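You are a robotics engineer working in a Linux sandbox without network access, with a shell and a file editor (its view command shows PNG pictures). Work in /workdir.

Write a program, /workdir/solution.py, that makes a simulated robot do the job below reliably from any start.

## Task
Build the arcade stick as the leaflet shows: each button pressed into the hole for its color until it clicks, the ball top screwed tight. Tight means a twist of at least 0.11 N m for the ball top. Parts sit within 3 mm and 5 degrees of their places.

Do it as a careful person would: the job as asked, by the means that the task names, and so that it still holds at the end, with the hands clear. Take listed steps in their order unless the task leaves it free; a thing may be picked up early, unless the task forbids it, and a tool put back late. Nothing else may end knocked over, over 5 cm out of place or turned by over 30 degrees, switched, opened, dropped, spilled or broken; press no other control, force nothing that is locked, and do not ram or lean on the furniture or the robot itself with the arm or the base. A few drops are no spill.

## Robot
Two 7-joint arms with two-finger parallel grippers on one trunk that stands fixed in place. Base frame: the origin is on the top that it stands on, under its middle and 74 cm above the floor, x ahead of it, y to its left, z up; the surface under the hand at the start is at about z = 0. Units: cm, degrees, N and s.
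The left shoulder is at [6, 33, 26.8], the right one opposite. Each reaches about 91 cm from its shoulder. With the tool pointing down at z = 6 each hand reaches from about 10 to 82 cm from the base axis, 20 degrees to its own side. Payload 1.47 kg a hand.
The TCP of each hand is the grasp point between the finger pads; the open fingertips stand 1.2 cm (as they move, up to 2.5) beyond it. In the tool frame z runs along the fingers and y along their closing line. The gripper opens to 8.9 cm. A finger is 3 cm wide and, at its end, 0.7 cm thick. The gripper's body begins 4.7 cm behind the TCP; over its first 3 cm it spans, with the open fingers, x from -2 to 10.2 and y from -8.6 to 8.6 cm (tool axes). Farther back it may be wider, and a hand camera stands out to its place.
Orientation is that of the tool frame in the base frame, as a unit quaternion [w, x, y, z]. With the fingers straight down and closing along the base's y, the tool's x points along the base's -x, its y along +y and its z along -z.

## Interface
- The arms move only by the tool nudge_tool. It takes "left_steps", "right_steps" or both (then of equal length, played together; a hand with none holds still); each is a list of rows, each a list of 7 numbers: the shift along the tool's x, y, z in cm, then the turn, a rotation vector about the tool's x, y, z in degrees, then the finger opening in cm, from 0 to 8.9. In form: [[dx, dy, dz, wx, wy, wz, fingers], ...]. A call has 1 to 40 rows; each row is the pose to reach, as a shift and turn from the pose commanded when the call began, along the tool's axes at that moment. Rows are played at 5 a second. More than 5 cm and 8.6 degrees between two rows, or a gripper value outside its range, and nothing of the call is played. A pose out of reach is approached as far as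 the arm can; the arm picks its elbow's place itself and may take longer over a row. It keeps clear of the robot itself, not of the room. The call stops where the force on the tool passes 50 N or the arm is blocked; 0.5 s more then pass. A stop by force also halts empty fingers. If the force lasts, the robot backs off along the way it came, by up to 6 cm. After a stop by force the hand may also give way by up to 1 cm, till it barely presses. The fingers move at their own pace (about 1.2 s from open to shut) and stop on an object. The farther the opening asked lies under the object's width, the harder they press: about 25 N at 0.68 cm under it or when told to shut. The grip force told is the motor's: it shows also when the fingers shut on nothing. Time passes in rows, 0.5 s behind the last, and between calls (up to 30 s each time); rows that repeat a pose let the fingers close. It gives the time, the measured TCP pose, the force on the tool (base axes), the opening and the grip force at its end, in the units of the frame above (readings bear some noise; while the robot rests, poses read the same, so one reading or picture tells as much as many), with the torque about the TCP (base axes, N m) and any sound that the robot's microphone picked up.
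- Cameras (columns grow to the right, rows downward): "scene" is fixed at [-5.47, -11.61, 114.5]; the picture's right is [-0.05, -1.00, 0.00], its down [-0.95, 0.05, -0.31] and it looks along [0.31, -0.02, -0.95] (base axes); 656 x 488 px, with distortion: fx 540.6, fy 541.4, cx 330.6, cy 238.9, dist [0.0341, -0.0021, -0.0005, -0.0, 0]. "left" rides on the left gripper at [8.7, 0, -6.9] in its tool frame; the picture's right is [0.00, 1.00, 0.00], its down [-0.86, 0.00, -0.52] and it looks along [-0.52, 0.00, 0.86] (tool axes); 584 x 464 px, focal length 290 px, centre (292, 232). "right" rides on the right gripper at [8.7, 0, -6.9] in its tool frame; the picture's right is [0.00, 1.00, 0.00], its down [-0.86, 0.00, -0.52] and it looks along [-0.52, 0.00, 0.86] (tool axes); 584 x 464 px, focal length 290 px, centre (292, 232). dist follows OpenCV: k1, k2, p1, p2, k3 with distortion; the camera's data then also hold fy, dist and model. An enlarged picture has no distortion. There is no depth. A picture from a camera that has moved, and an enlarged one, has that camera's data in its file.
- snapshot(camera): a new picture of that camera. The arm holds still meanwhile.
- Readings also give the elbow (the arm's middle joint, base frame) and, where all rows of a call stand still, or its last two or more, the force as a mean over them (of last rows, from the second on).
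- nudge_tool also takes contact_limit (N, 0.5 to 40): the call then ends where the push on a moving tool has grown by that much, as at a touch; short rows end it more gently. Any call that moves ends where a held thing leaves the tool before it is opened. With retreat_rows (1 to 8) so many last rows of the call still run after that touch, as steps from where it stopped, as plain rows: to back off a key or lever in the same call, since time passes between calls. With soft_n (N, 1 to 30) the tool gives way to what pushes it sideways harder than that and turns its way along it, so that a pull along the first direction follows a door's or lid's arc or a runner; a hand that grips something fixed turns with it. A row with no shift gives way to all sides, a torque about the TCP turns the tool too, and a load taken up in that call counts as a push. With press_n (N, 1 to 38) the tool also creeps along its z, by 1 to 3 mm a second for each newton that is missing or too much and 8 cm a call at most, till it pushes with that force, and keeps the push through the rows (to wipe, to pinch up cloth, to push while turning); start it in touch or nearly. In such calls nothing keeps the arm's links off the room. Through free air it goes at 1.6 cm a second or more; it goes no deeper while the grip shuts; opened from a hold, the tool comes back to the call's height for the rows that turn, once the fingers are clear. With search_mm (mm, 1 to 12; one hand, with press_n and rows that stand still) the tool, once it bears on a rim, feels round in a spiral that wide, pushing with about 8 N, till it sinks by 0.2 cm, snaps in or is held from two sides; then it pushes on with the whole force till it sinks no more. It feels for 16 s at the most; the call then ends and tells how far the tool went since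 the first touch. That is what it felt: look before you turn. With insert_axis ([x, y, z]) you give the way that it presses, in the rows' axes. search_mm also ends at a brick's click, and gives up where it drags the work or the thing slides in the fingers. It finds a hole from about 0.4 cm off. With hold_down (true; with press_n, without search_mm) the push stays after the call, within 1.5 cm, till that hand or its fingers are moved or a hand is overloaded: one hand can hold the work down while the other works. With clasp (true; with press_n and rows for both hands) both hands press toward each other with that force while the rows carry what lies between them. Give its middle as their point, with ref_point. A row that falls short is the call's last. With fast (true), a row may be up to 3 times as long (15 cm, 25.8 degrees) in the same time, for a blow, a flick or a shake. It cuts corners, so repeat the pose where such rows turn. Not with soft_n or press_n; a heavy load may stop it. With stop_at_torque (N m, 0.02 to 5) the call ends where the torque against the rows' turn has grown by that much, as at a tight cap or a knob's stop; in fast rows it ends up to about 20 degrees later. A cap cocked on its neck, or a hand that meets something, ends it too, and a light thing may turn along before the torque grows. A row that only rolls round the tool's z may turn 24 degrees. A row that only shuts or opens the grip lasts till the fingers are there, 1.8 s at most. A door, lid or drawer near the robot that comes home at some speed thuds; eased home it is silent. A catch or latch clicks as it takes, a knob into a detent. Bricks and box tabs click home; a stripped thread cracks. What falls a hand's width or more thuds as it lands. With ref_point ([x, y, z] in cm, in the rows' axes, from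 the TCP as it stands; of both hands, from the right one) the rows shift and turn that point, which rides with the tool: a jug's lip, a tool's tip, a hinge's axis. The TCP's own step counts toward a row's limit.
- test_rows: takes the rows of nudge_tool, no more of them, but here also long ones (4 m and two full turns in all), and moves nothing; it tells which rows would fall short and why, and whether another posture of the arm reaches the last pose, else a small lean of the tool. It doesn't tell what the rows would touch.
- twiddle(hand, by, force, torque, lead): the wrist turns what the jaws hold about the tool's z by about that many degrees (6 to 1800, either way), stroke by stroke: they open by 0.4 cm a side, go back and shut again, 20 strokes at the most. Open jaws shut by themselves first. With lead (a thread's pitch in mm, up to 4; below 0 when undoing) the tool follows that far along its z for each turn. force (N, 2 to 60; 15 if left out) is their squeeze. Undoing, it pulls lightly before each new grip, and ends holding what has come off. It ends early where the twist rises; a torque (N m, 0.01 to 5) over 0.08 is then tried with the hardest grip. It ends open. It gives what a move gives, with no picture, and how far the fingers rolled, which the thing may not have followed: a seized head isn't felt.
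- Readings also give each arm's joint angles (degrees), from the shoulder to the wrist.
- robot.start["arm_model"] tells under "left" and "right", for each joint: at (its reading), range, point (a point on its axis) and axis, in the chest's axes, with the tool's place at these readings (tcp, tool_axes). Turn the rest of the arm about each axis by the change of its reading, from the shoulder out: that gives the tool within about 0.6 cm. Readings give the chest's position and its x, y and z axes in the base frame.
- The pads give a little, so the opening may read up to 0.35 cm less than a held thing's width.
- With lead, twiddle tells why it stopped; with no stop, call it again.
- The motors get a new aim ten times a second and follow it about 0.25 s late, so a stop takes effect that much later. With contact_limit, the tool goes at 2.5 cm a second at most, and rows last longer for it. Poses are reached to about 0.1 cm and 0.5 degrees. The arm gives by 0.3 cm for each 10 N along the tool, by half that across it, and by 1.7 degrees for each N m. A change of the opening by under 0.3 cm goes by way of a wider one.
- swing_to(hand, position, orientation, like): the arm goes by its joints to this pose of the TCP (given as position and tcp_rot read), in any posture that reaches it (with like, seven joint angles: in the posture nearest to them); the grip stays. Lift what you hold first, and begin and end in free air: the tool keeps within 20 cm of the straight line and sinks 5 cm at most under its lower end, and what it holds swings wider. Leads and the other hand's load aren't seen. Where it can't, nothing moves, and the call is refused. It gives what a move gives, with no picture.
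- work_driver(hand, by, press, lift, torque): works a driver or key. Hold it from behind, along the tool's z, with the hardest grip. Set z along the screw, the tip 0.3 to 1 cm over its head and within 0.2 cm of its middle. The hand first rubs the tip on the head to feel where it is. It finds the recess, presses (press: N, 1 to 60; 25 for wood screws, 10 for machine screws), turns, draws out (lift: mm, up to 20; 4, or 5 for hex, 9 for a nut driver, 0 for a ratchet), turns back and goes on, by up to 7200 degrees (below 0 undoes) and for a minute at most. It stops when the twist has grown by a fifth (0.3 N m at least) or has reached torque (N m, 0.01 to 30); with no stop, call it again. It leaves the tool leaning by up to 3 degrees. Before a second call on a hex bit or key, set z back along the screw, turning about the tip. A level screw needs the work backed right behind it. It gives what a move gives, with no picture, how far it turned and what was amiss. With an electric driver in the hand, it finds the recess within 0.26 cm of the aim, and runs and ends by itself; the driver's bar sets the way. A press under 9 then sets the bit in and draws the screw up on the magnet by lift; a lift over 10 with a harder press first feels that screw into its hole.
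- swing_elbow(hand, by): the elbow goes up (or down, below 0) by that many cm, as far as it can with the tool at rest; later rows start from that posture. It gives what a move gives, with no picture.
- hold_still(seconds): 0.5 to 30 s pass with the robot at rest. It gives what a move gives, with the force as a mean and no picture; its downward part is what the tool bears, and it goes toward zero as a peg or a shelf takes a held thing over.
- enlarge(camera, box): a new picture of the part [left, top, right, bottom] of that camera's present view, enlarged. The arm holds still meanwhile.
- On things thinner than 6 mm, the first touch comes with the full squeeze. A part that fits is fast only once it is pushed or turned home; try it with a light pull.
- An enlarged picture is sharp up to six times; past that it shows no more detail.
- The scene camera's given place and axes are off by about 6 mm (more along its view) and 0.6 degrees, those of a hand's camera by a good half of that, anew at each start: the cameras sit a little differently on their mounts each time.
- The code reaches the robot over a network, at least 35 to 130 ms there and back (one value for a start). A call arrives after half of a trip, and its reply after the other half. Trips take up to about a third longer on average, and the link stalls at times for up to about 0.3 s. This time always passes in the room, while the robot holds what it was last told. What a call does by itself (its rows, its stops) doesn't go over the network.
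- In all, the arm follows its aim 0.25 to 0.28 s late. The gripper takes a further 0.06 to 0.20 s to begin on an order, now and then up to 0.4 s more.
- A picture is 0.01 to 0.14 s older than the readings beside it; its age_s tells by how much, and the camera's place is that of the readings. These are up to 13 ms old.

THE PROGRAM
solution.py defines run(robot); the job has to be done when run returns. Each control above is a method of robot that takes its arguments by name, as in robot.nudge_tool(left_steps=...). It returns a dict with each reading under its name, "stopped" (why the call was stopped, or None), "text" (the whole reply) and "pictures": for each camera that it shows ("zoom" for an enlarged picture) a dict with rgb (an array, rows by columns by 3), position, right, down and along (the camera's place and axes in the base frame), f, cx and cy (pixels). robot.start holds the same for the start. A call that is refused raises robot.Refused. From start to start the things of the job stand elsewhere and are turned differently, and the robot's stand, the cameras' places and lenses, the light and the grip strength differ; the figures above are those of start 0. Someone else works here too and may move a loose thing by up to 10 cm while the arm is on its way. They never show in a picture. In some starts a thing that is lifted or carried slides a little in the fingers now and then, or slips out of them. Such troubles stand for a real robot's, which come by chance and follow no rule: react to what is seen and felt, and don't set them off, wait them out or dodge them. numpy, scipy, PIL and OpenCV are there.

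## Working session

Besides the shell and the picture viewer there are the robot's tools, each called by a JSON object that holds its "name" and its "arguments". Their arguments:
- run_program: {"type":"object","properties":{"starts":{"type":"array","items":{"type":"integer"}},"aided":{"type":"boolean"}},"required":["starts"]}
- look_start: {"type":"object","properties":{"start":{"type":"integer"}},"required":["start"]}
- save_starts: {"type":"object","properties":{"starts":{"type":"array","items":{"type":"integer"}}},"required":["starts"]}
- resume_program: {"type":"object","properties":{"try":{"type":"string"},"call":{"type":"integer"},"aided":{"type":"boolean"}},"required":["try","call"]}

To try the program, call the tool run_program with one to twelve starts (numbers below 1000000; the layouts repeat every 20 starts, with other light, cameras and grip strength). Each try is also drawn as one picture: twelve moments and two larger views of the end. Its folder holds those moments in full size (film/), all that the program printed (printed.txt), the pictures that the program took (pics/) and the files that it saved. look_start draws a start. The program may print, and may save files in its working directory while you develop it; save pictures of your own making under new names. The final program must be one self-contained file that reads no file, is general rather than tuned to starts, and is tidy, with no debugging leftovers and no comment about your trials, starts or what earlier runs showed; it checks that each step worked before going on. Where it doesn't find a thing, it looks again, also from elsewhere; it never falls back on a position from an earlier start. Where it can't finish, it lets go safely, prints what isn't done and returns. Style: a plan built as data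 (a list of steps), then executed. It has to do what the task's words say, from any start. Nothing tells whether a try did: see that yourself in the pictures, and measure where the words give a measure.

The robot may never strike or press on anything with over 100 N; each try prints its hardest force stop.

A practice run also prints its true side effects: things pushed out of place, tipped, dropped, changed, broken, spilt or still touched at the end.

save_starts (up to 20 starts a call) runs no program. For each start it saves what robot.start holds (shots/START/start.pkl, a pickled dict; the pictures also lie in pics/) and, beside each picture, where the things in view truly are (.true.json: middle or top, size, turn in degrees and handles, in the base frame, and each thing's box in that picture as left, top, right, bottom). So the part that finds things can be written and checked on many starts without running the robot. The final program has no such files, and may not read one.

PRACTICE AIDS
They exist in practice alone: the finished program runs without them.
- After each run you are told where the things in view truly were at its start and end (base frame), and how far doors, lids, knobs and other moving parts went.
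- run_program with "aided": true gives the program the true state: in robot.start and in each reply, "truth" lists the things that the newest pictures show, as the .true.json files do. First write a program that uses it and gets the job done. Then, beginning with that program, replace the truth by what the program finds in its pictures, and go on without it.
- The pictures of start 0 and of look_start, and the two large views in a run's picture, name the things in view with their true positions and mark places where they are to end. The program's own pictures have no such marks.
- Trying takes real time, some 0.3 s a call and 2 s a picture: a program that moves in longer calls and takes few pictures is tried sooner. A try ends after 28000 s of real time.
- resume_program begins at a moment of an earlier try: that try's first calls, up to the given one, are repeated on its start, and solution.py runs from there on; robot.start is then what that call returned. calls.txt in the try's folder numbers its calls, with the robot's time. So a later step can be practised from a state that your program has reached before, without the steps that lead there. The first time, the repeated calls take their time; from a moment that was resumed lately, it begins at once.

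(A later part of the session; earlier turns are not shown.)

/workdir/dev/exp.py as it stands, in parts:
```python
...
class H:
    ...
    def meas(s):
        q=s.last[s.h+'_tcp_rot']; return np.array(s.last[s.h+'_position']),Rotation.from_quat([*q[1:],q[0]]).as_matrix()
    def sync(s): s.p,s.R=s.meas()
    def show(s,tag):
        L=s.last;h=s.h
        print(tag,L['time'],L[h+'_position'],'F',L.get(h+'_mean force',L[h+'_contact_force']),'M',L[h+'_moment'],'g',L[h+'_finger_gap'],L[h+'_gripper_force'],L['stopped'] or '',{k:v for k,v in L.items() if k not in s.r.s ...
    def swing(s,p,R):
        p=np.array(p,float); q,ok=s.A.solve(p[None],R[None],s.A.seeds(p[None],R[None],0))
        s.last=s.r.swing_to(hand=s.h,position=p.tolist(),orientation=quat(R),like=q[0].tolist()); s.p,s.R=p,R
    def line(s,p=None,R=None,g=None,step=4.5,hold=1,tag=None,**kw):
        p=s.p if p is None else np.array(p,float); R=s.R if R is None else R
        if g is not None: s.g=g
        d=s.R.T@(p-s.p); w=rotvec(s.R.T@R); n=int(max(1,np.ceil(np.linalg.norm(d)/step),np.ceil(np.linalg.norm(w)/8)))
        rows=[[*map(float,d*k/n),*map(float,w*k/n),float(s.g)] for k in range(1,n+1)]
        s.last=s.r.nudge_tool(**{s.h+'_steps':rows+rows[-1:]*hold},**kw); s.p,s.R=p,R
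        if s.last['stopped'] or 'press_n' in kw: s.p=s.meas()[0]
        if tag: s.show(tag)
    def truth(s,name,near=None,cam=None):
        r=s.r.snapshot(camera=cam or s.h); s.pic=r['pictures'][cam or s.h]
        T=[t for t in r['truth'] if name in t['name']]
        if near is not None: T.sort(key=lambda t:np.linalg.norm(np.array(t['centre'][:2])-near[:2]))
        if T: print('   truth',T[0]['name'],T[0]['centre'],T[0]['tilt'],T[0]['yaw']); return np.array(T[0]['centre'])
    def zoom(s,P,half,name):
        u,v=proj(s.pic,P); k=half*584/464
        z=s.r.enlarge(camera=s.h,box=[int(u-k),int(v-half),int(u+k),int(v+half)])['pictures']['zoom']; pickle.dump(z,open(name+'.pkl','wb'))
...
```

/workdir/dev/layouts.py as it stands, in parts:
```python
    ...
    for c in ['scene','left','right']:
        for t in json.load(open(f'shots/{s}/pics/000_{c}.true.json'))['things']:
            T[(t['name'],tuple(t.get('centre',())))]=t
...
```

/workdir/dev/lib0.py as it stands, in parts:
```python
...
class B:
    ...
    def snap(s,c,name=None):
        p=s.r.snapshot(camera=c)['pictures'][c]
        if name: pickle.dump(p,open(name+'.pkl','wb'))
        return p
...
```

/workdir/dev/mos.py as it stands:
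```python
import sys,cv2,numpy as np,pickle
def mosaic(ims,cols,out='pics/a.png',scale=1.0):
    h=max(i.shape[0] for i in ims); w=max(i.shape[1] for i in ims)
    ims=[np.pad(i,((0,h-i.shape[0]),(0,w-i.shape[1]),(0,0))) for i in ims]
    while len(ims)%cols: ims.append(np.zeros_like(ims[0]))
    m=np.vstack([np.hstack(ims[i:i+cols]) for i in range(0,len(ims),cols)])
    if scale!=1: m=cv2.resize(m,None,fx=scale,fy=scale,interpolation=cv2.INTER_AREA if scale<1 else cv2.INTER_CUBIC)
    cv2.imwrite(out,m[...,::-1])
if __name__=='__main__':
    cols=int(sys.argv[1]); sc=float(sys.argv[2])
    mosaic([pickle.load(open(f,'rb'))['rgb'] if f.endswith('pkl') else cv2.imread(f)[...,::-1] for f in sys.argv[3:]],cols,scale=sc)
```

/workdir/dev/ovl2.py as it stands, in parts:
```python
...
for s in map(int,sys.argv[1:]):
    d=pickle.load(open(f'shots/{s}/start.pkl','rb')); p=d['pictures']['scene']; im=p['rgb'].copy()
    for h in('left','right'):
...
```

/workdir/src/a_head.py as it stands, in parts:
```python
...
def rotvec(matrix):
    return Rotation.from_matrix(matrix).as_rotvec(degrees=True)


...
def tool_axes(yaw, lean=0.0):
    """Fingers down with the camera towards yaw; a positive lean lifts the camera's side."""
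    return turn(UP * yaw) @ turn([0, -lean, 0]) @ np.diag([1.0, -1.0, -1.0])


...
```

View /workdir/pics/a.png

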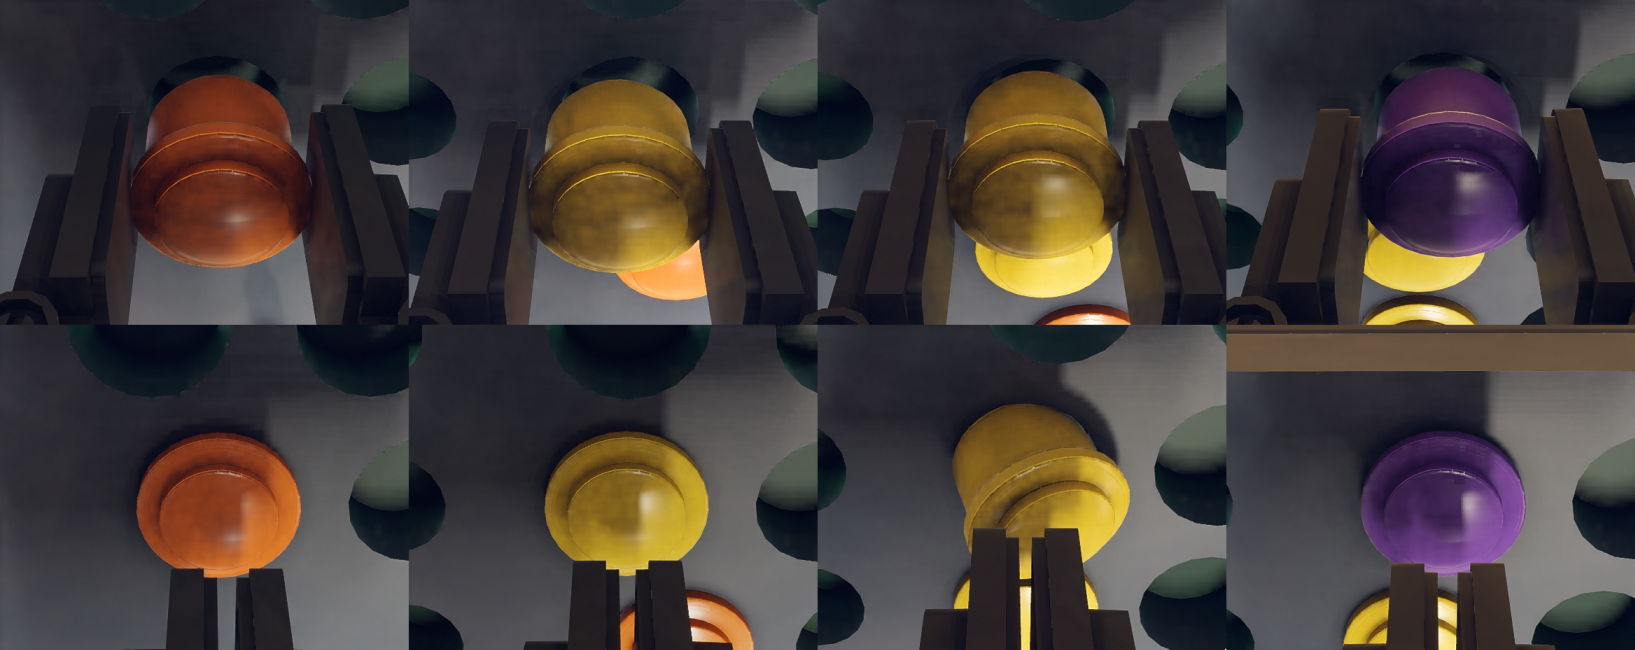

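```bash
cd /workdir; sed -i "s/if k not in s.r.start and 'allow' not in k/if k not in s.r.start and 'stopped in' not in k and 'allow' not in k/; s/L\['stopped'\] or ''/(L['stopped'] or '')[:70]/" dev/exp.py; cat src/a_head.py src/b_kin.py dev/exp.py > solution.py; cat >> solution.py <<'E'
def run(robot):
    L,R=H(robot,'left'),H(robot,'right')
    L.line(L.p+[0,0,5]); L.swing([20,62,30],tool_axes(70))
    R.line(R.p+[-8,0,0])
    Ro=tool_axes(-90)
    def err(want): 
        p,M=R.meas(); return np.round((p-want)*10,1).tolist(),np.round(rotvec(M@Ro.T),1).tolist()
    for xy in ([57,-45],[25,-52],[30,10]):
        lo=np.array([*xy,12.]); hi=lo+[0,0,8]
        R.swing(hi,Ro); R.line(lo,step=1,hold=1); print('slow',err(lo))
        R.line(hold=5); print(' wait',err(lo))
        for k in range(3):
            R.line(R.p+lo-R.meas()[0],hold=1); print(' corr',err(lo))
        R.swing(hi,Ro); 
        p=lo+[0,0,1.5]; R.line(p,step=3); print('two',err(p)); e=R.meas()[0]-p
        R.line(lo-e,step=.5); print(' second',err(lo))
        t=R.last['time']; R.swing(lo+[.1,.1,0],Ro); print('swing',err(lo+[.1,.1,0]),R.last['time']-t)
        R.line(hold=2); print(' hold',err(lo+[.1,.1,0]))
        R.line(lo+[.1,.1,-1],step=.25); print(' down',err(lo+[.1,.1,-1]))
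        R.swing(hi,Ro); t=R.last['time']; R.swing(lo,Ro); print('swing down',err(lo),R.last['time']-t)
        R.line(lo+[0,0,-1],step=.25); print(' down',err(lo+[0,0,-1]))
        R.line(hi)
    R.swing([20,-62,30],tool_axes(-70))
    Lo=tool_axes(0)
    S=np.array([31.5-1.1,-10+8.5])
    def fine(p):
        L.swing(p,L.R); L.show('fine')
    L.line(g=5.2); L.swing([31.5,11.5,14],Lo)
    c=L.truth('washer'); L.line([*c[:2],6.5]); fine([*c[:2],6]); L.line([*c[:2],1.3+2.42],step=.5,tag='at washer')
    L.line(g=3.2,hold=2,tag='grip'); L.line([*c[:2],7],step=1); L.line([*c[:2],16],tag='lift')
    L.swing([*S,15],Lo); fine([*S,9.3+.6+1.92])
    L.truth('washer'); L.zoom([*S,9.5],70,'washer')
    L.line(L.p-[0,0,3],step=.25,contact_limit=3,hold=0,tag='lower'); L.truth('washer'); L.zoom([*S,8],70,'washer2')
    L.line(g=5,tag='open'); L.line([*S,16],tag='up'); L.truth('washer')
    Lo=tool_axes(80)
    L.line(g=3); L.swing([50,19,14],Lo)
    c=L.truth('cover'); L.line([*c[:2],7.5]); fine([*c[:2],7]); L.line([*c[:2],1.0+2.5],step=.5,tag='at cover')
    L.line(g=0.9,hold=2,tag='grip'); L.line([*c[:2],16],tag='lift')
    L.swing([*S,16],Lo); fine([*S,9.3+.4+3.5])
    L.truth('cover'); L.zoom([*S,10],70,'cover')
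    L.line(L.p-[0,0,4.2],step=.25,contact_limit=3,hold=0,tag='lower'); L.truth('cover'); L.zoom([*S,8],70,'cover2')
    L.line(g=3,tag='open'); L.line([*S,16],tag='up'); L.truth('cover')
    L.line(g=5.2); L.swing([45,16,14],Lo)
    c=L.truth('ball'); L.line([*c[:2],7.5]); fine([*c[:2],7]); L.line([*c[:2],0.6+2.42],step=.5,tag='at ball')
    L.line(g=2.9,hold=2,tag='grip'); L.line([*c[:2],16],tag='lift')
    L.swing([*S,16],Lo); fine([*S,9.3+.4+3.02])
    L.truth('ball'); L.zoom([*S,10],70,'ball')
    L.line(L.p-[0,0,1.5],step=.1,contact_limit=3,hold=0,tag='lower'); L.truth('ball'); L.zoom([*S,10],70,'ball2')
    for k in range(3):
        L.last=robot.twiddle(hand='left',by=1080,force=15,torque=0.16,lead=1.0); L.show('twiddle'); L.truth('ball'); print(L.last['left_joint angles'])
        if L.last['stopped']: break
    L.zoom([*S,10],70,'ball3')
    L.sync(); L.line(g=5.2); L.line(L.p+[0,0,6]); L.truth('ball'); L.zoom([*S,9],70,'ball4')
E
```

```text
(no output)
```

{"name": "run_program", "arguments": {"starts": [10], "aided": true}}

```text
start 10: the program ran to its end; ended at 317 s after 115 calls; force stops 0; side effects: none; picture: runs/008_start10/film.png
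truly, at the start (base frame, cm): arcade stick case middle [31.5, -10.0, 4.7], turned -90.0 degrees; dust washer middle [31.5, 11.5, 1.9], turned -90.0 degrees; shaft cover middle [52.1, 18.8, 1.3], turned 72.0 degrees; ball top middle [45.4, 15.9, 1.7], turned 11.0 degrees; big teal button middle [11.2, -42.6, 1.4], turned -88.0 degrees; big orange button middle [21.1, -54.7, 1.4], turned 138.0 degrees; big yellow button middle [40.4, -51.9, 1.4], turned -150.0 degrees; big purple button middle [15.7, -28.5, 1.4], turned -115.0 degrees; big yellow button middle [57.3, -40.1, 1.4], turned -35.0 degrees; big purple button middle [37.3, -42.9, 2.3], turned 47.0 degrees; big teal button middle [24.6, -44.0, 2.3], turned -158.0 degrees; big orange button middle [17.2, -19.7, 1.4], turned -122.0 degrees; small white button middle [24.1, 31.2, 1.4], turned -53.0 degrees; small red button middle [17.8, 23.4, 1.4], turned -132.0 degrees; small green button middle [10.4, 5.9, 1.4], turned 31.0 degrees; small white button middle [16.1, -10.6, 1.4], turned -10.0 degrees
truly, at the end (base frame, cm): arcade stick case middle [31.5, -10.0, 4.7], turned -90.0 degrees; dust washer middle [30.3, -1.5, 5.7], turned -97.0 degrees; shaft cover middle [30.3, -1.5, 7.1], turned 76.0 degrees; ball top middle [30.3, -1.5, 10.0], turned 61.0 degrees; big teal button middle [11.2, -42.6, 1.4], turned -88.0 degrees; big orange button middle [21.1, -54.7, 1.4], turned 138.0 degrees; big yellow button middle [40.4, -51.9, 1.4], turned -150.0 degrees; big purple button middle [15.7, -28.5, 1.4], turned -115.0 degrees; big yellow button middle [57.3, -40.1, 1.4], turned -35.0 degrees; big purple button middle [37.3, -42.9, 2.3], turned 47.0 degrees; big teal button middle [24.6, -44.0, 2.3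], turned -158.0 degrees; big orange button middle [17.2, -19.7, 1.4], turned -122.0 degrees; small white button middle [24.1, 31.2, 1.4], turned -53.0 degrees; small red button middle [17.8, 23.4, 1.4], turned -132.0 degrees; small green button middle [10.4, 5.9, 1.4], turned 31.0 degrees; small white button middle [16.1, -10.6, 1.4], turned -10.0 degrees
0.02] g 4.99 0.0  
   truth dust washer [30.3, -1.5, 5.7] 0 -97.0
   truth shaft cover [52.1, 18.8, 1.3] 0 72.0
fine 103.4 [52.13, 18.8, 6.96] F [0.4, 0.8, -0.2] M [-0.04, -0.02, 0.0] g 3.01 0.0  
at cover 105.6 [52.03, 18.81, 3.47] F [0.2, -0.7, 0.3] M [-0.02, 0.0, -0.01] g 3.01 0.0  
grip 107.2 [52.03, 18.82, 3.48] F [-0.09, -0.17, 0.08] M [-0.02, 0.01, 0.0] g 1.34 10.9  
lift 108.7 [52.11, 18.85, 15.92] F [1.0, -0.8, 0.0] M [-0.03, 0.01, 0.04] g 1.34 11.0  
fine 112.6 [30.37, -1.5, 13.22] F [0.5, -0.1, -0.5] M [0.01, 0.0, 0.02] g 1.34 10.9  
   truth shaft cover [30.4, -1.5, 11.1] 0 73.0
lower 115.2 [30.37, -1.53, 11.52] F [-0.9, -0.2, 0.8] M [0.03, 0.01, 0.0] g 1.34 11.0 stopped in row 9 (left hand): the force on the tool changed by as much 
   truth shaft cover [30.4, -1.5, 9.3] 0 73.0
open 116.8 [30.38, -1.53, 11.52] F [0.0, -0.03, -0.02] M [0.01, 0.01, -0.02] g 3.0 0.1  
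up 117.8 [30.53, -1.46, 15.93] F [-0.7, 0.6, 0.0] M [0.05, 0.0, -0.01] g 3.0 0.0  
   truth shaft cover [30.3, -1.5, 7.1] 0 76.0
   truth ball top [45.4, 15.9, 1.7] 0 11.0
fine 124.9 [45.37, 15.88, 7.0] F [-0.6, 0.5, -0.8] M [0.0, 0.01, -0.03] g 5.21 0.0  
at ball 127.3 [45.34, 15.81, 3.07] F [0.0, 0.3, 0.2] M [-0.02, 0.02, -0.03] g 5.21 0.0  
grip 129.1 [45.34, 15.82, 3.08] F [-0.19, -0.1, 0.23] M [-0.02, -0.01, -0.02] g 3.46 10.5  
lift 130.5 [45.42, 15.88, 16.24] F [-0.3, -0.6, 0.0] M [0.01, -0.03, 0.03] g 3.46 10.9  
fine 133.0 [30.4, -1.5, 12.75] F [0.0, 0.1, -0.4] M [0.04, 0.0, -0.04] g 3.46 10.8  
   truth ball top [30.4, -1.4, 11.3] 0 11.0
lower 134.8 [30.44, -1.52, 12.34] F [-0.3, -1.0, 0.4] M [-0.02, 0.04, 0.03] g 3.46 10.5 stopped in row 5 (left hand): the force on the tool changed by as much 
   truth ball top [30.5, -1.5, 10.9] 1 11.0
twiddle 200.5 [30.3, -1.49, 12.03] F [0.28, 0.14, 0.02] M [0.02, 0.0, 0.01] g 5.03 0.1  {'fingers rolled': 1080.0, 'strokes': 7}
   truth ball top [30.3, -1.5, 10.4] 0 9.0
[32.8, 0.1, 21.9, 136.2, 0.6, 43.7, -46.3]
twiddle 267.3 [30.34, -1.49, 11.79] F [0.25, -0.24, 0.04] M [-0.02, 0.01, 0.02] g 5.03 0.0  {'fingers rolled': 1000.0, 'strokes': 7}
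   truth ball top [30.3, -1.5, 10.1] 0 86.0
[27.6, 0.7, 26.9, 136.0, 0.5, 43.7, -146.4]
twiddle 313.7 [30.32, -1.49, 11.78] F [0.02, 0.07, 0.07] M [0.03, -0.02, -0.03] g 5.03 0.0 the twist at the wrist rose to the torque asked for {'fingers rolled': 364.0, 'strokes': 5}
   truth ball top [30.3, -1.5, 10.0] 0 61.0
[27.8, 0.6, 26.8, 136.1, 0.3, 43.5, 10.9]
   truth ball top [30.3, -1.5, 10.0] 0 61.0
```

```bash
cd /workdir; R=$(ls -d runs/*start10 | tail -1); head -c 4500 $R/printed.txt; python3 dev/mos.py 4 0.7 $R/washer*.pkl $R/cover*.pkl $R/ball*.pkl
```

```text
slow ([-0.9, -0.9, 0.2], [0.1, -0.2, 0.2])
 wait ([-1.0, -0.9, 0.1], [0.1, -0.2, 0.2])
 corr ([0.3, 0.9, -0.2], [0.1, -0.2, 0.2])
 corr ([0.6, 0.0, 0.9], [0.1, -0.2, 0.2])
 corr ([-0.6, 0.2, -0.3], [0.1, -0.2, 0.2])
two ([0.4, 1.4, 0.4], [0.1, -0.1, 0.2])
 second ([-0.1, -1.2, -1.5], [0.1, -0.2, 0.2])
swing ([0.0, 0.0, 0.0], [0.0, -0.2, 0.2]) 0.8999999999999986
 hold ([-0.2, -0.1, 0.0], [0.1, -0.2, 0.2])
 down ([0.3, -0.2, -0.6], [0.1, -0.2, 0.2])
swing down ([0.3, 0.5, 0.1], [0.1, -0.1, 0.2]) 1.0999999999999979
 down ([-1.2, -0.9, -0.2], [0.1, -0.2, 0.2])
slow ([0.1, -0.3, 0.8], [-0.3, 0.2, 0.1])
 wait ([0.2, -0.3, 0.9], [-0.2, 0.1, 0.2])
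 corr ([0.1, -0.5, -0.3], [-0.2, 0.1, 0.2])
 corr ([0.0, -0.2, -0.7], [-0.2, 0.1, 0.2])
 corr ([0.4, 1.2, 0.2], [-0.3, 0.2, 0.2])
two ([0.0, 0.2, -1.6], [-0.0, 0.2, 0.1])
 second ([-0.7, -0.1, 0.6], [-0.0, 0.2, 0.1])
swing ([0.2, -0.5, -0.3], [-0.1, 0.2, 0.2]) 0.7000000000000028
 hold ([0.0, -0.4, -0.4], [-0.0, 0.2, 0.2])
 down ([-0.3, 0.5, 0.3], [-0.0, 0.2, 0.2])
swing down ([0.3, 0.2, -0.3], [0.1, 0.2, 0.2]) 1.2000000000000028
 down ([0.3, 0.6, 0.6], [-0.0, 0.2, 0.2])
slow ([0.4, 0.5, -0.3], [-0.1, -0.1, -0.0])
 wait ([0.4, 0.4, -0.2], [-0.1, -0.1, -0.0])
 corr ([0.0, -1.1, 0.6], [-0.1, -0.1, -0.0])
 corr ([-0.5, -0.2, -0.6], [-0.1, -0.1, -0.0])
 corr ([0.5, 0.3, 0.5], [-0.1, -0.1, -0.0])
two ([0.6, 0.5, -2.0], [-0.2, -0.1, -0.0])
 second ([-0.5, 0.3, 2.2], [-0.2, -0.1, -0.0])
swing ([-0.1, 0.1, -0.4], [-0.2, -0.1, -0.0]) 0.7999999999999972
 hold ([-0.1, 0.2, -0.1], [-0.1, -0.1, -0.0])
 down ([0.1, 1.0, -0.1], [-0.2, -0.1, -0.0])
swing down ([0.0, -0.6, -0.6], [-0.3, -0.0, -0.0]) 1.1000000000000085
 down ([0.8, -0.9, 0.4], [-0.2, -0.1, -0.0])
   truth dust washer [31.5, 11.5, 1.9] 0 -90.0
fine 85.0 [31.52, 11.54, 6.02] F [0.7, 0.5, -0.3] M [0.01, -0.01, -0.01] g 5.21 0.0  
at washer 86.8 [31.38, 11.52, 3.68] F [0.5, 0.5, 0.4] M [-0.01, -0.01, -0.02] g 5.21 0.1  
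grip 88.6 [31.38, 11.52, 3.69] F [0.0, -0.08, 0.31] M [0.02, -0.01, 0.0] g 3.82 12.4  
lift 91.4 [31.56, 11.47, 16.28] F [0.3, 0.3, 0.5] M [-0.01, 0.0, -0.02] g 3.82 12.7  
fine 93.5 [30.41, -1.5, 11.82] F [0.6, 0.5, -0.3] M [0.03, 0.04, -0.02] g 3.82 13.1  
   truth dust washer [30.5, -1.5, 10.0] 0 -90.0
lower 95.2 [30.48, -1.48, 11.14] F [-0.8, 0.0, 0.6] M [0.0, 0.01, 0.0] g 3.82 12.9 stopped in row 5 (left hand): the force on the tool changed by as much 
   truth dust washer [30.6, -1.5, 9.4] 1 -90.0
open 96.8 [30.53, -1.55, 11.17] F [0.09, 0.01, 0.05] M [0.04, 0.01, 0.03] g 4.99 0.1  
up 98.0 [30.28, -1.48, 16.04] F [-1.3, 0.3, 0.1] M [-0.01, 0.01, -0.02] g 4.99 0.0  
   truth dust washer [30.3, -1.5, 5.7] 0 -97.0
   truth shaft cover [52.1, 18.8, 1.3] 0 72.0
fine 103.4 [52.13, 18.8, 6.96] F [0.4, 0.8, -0.2] M [-0.04, -0.02, 0.0] g 3.01 0.0  
at cover 105.6 [52.03, 18.81, 3.47] F [0.2, -0.7, 0.3] M [-0.02, 0.0, -0.01] g 3.01 0.0  
grip 107.2 [52.03, 18.82, 3.48] F [-0.09, -0.17, 0.08] M [-0.02, 0.01, 0.0] g 1.34 10.9  
lift 108.7 [52.11, 18.85, 15.92] F [1.0, -0.8, 0.0] M [-0.03, 0.01, 0.04] g 1.34 11.0  
fine 112.6 [30.37, -1.5, 13.22] F [0.5, -0.1, -0.5] M [0.01, 0.0, 0.02] g 1.34 10.9  
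   truth shaft cover [30.4, -1.5, 11.1] 0 73.0
lower 115.2 [30.37, -1.53, 11.52] F [-0.9, -0.2, 0.8] M [0.03, 0.01, 0.0] g 1.34 11.0 stopped in row 9 (left hand): the force on the tool changed by as much 
   truth shaft cover [30.4, -1.5, 9.3] 0 73.0
open 116.8 [30.38, -1.53, 11.52] F [0.0, -0.03, -0.02] M [0.01, 0.01, -0.02] g 3.0 0.1  
up 117.8 [30.53, -1.46, 15.93] F [-0.7, 0.6, 0.0] M [0.05, 0.0, -0.01] g 3.0 0.0  
   truth shaft cover [30.3, -1.5, 7.1] 0 76.0
   truth ball top [45.4, 15.9, 1.7] 0 11.0
fine 124.9 [45.37, 15.88, 7.0] F [-0.6, 0.5, -0.8] M [0.0, 0.01, -0.03] g 5.21 0.0  
at ball 127.3 [45.34, 15.81, 3.07] F [0.0, 0.3, 0.2] M [-0.02, 0.02, -0.03] g 5.21 0.0  
grip 129.1 [45.34, 15.82, 3.08] F [-0.19, -0.1, 0.23] M [-0.02, -0.01, -0.02] g 3.46 10.5  
lift 130.5 [45.42, 15.88, 16.24] F [-0.3, -0.6, 0.0] M [0.01, -0.03, 0.03] g 3.46 10.9  
fine 133.0 [30.4, -1.5, 12.75] F [0.0, 0.1, -0.4] M [0.04, 0.0, -0.04] g 3.46 10.8  
   truth ball top [30.4, -1.4, 11.3] 0 11.0
lower 134.8 [30.44, -1.52, 12.34] F [-0.3, -1.0, 0.4] M [-0.02, 0.04, 0.03] g 3.46 10.5 stopped in row 5 (left hand): the force on the tool changed by as much 
   truth ball top [30.5, -1.5, 10.9] 1 11.0
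twiddle 200.5 [30.3, -1.49, 12.03] F [0.28, 0.14, 0.02] M [0.02, 0.0, 0.01] g 5.03 0.1  {'fingers rolled': 1080.0, 'strokes': 7}
   truth ball top [30.3, 
```

View /workdir/pics/a.png

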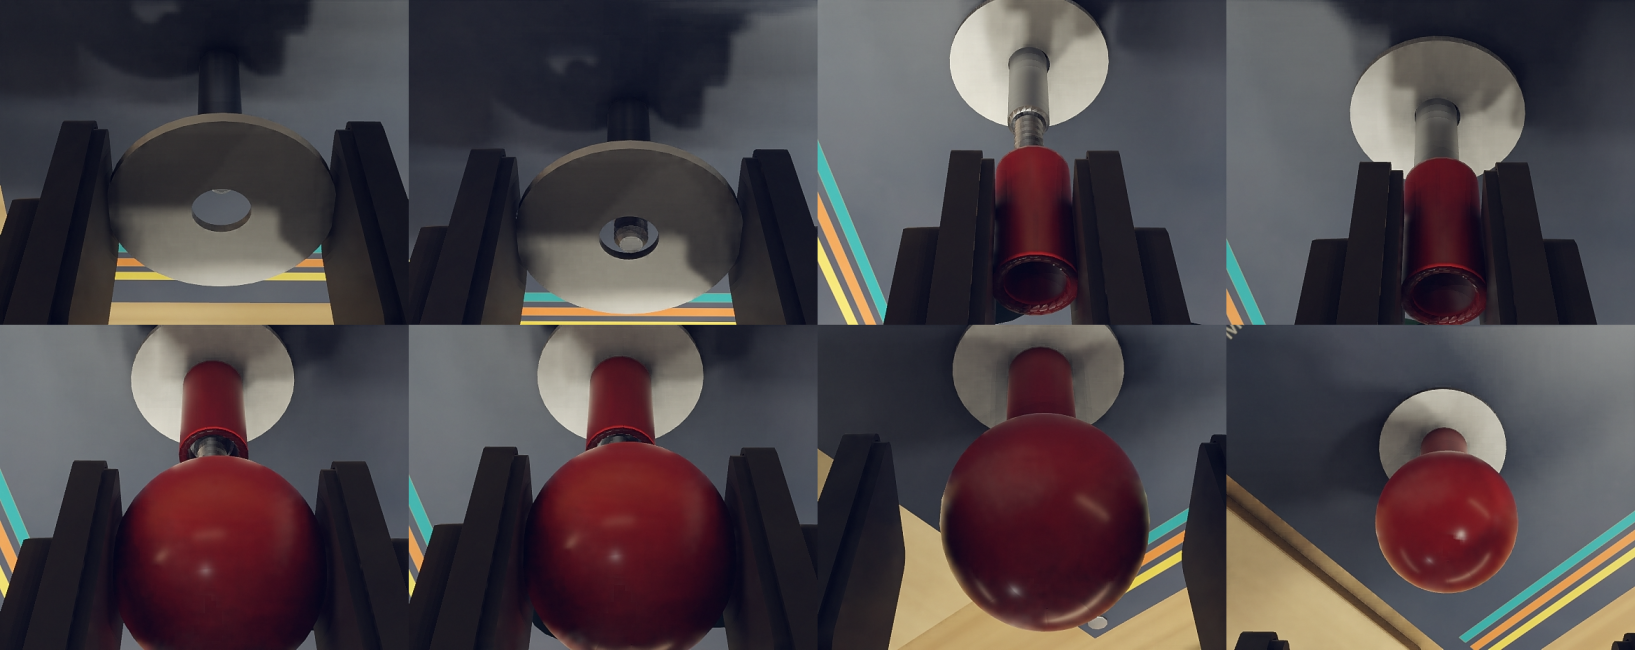

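{"name": "save_starts", "arguments": {"starts": [20,21,22,23,24,25,26,27,28,29,30,31,32,33,34,35,36,37,38,39]}}

```text
shots/20: start.pkl, pics/000_scene.true.json, pics/000_right.true.json, pics/000_left.true.json
shots/21: start.pkl, pics/000_scene.true.json, pics/000_right.true.json, pics/000_left.true.json
shots/22: start.pkl, pics/000_scene.true.json, pics/000_right.true.json, pics/000_left.true.json
shots/23: start.pkl, pics/000_scene.true.json, pics/000_right.true.json, pics/000_left.true.json
shots/24: start.pkl, pics/000_scene.true.json, pics/000_right.true.json, pics/000_left.true.json
shots/25: start.pkl, pics/000_scene.true.json, pics/000_right.true.json, pics/000_left.true.json
shots/26: start.pkl, pics/000_scene.true.json, pics/000_right.true.json, pics/000_left.true.json
shots/27: start.pkl, pics/000_scene.true.json, pics/000_right.true.json, pics/000_left.true.json
shots/28: start.pkl, pics/000_scene.true.json, pics/000_right.true.json, pics/000_left.true.json
shots/29: start.pkl, pics/000_scene.true.json, pics/000_right.true.json, pics/000_left.true.json
shots/30: start.pkl, pics/000_scene.true.json, pics/000_right.true.json, pics/000_left.true.json
shots/31: start.pkl, pics/000_scene.true.json, pics/000_right.true.json, pics/000_left.true.json
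shots/32: start.pkl, pics/000_scene.true.json, pics/000_right.true.json, pics/000_left.true.json
shots/33: start.pkl, pics/000_scene.true.json, pics/000_right.true.json, pics/000_left.true.json
shots/34: start.pkl, pics/000_scene.true.json, pics/000_right.true.json, pics/000_left.true.json
shots/35: start.pkl, pics/000_scene.true.json, pics/000_right.true.json, pics/000_left.true.json
shots/36: start.pkl, pics/000_scene.true.json, pics/000_right.true.json, pics/000_left.true.json
shots/37: start.pkl, pics/000_scene.true.json, pics/000_right.true.json, pics/000_left.true.json
shots/38: start.pkl, pics/000_scene.true.json, pics/000_right.true.json, pics/000_left.true.json
shots/39: start.pkl, pics/000_scene.true.json, pics/000_right.true.json, pics/000_left.true.json
```

```bash
cd /workdir; cat > dev/colors.py <<'E'
import sys,json,pickle,numpy as np,cv2
sys.path.insert(0,'dev')
from lib0 import proj
from mos import *
def chroma(rgb):
    l=np.log(rgb.astype(np.float32)+10)
    return np.stack([l[...,0]-l[...,1],l[...,1]-l[...,2]],-1)
col=dict(teal=(0,170,170),orange=(255,120,0),yellow=(220,200,0),purple=(130,0,200),green=(0,160,0),red=(255,0,0),white=(150,150,150),washer=(0,0,0),ball=(160,0,0),cover=(255,120,160))
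can=np.full((900,1600,3),255,np.uint8); W=[]
S={k:[] for k in col}
def put(c,color,ox,r=2): cv2.circle(can,(int(ox+400+c[0]*250),int(500-c[1]*250)),r,color,-1)
for s in range(40):
    d=pickle.load(open(f'shots/{s}/start.pkl','rb'))
    for c,p in d['pictures'].items():
        im=cv2.GaussianBlur(p['rgb'],(0,0),.8); C=chroma(im)
        hsv=cv2.cvtColor(im,cv2.COLOR_RGB2HSV); m=(hsv[...,0]>8)&(hsv[...,0]<26)&(hsv[...,1]>90)&(hsv[...,2]>70)
        if m.mean()<.05: continue
        w=np.median(C[m],0); W.append([*w,np.median(im[m][:,1])]); put(w,(120,80,30),0)
        for t in json.load(open(f'shots/{s}/pics/000_{c}.true.json'))['things']:
            k=[k for k in col if k in t['name']]
            if not k or 'box' not in t: continue
            l,tp,r,b=t['box']; u,v=(l+r)//2,(tp+b)//2
            x=np.median(C[max(v-2,0):v+3,max(u-2,0):u+3].reshape(-1,2),0)
            put(x,col[k[0]],0); put(x-w,col[k[0]],800); S[k[0]].append([*(x-w),np.log((im[v,u].max()+10.)/(np.median(im[m][:,0])+10))])
np.set_printoptions(precision=2,suppress=True)
print('wood',np.percentile(W,[0,5,50,95,100],axis=0).T)
for k in S: print(k,np.percentile(S[k],[5,50,95],axis=0).T.round(2).tolist())
for ox in (0,800): cv2.line(can,(ox,500),(ox+800,500),(200,200,200)); cv2.line(can,(ox+400,0),(ox+400,900),(200,200,200))
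mosaic([can],1,scale=.8)
E
python3 dev/colors.py
```

```text
wood [[  0.11   0.15   0.19   0.23   0.28]
 [  0.27   0.29   0.33   0.36   0.4 ]
 [104.   111.   130.5  152.1  165.  ]]
teal [[-1.31, -0.96, -0.48], [-0.34, -0.31, -0.28], [-0.83, -0.22, 0.03]]
orange [[0.09, 0.35, 0.56], [-0.08, 0.17, 0.39], [-0.17, 0.19, 0.41]]
yellow [[-0.07, -0.02, 0.13], [0.22, 0.63, 0.85], [-0.24, 0.17, 0.35]]
purple [[0.01, 0.2, 0.26], [-1.09, -0.98, -0.64], [-0.86, -0.2, 0.07]]
green [[-0.9, -0.64, -0.43], [-0.05, 0.08, 0.2], [-0.85, -0.11, 0.25]]
red [[0.31, 0.68, 0.98], [-0.44, -0.32, -0.27], [-0.39, 0.1, 0.39]]
white [[-0.17, -0.15, -0.08], [-0.29, -0.26, -0.2], [-0.12, 0.21, 0.39]]
washer [[-0.16, -0.09, -0.07], [-0.3, -0.15, -0.08], [-0.04, 0.21, 0.33]]
ball [[0.28, 0.75, 1.01], [-0.4, -0.33, -0.29], [-0.09, 0.18, 0.4]]
cover [[0.41, 0.78, 0.99], [-0.49, -0.35, -0.16], [-0.58, -0.31, 0.05]]
```

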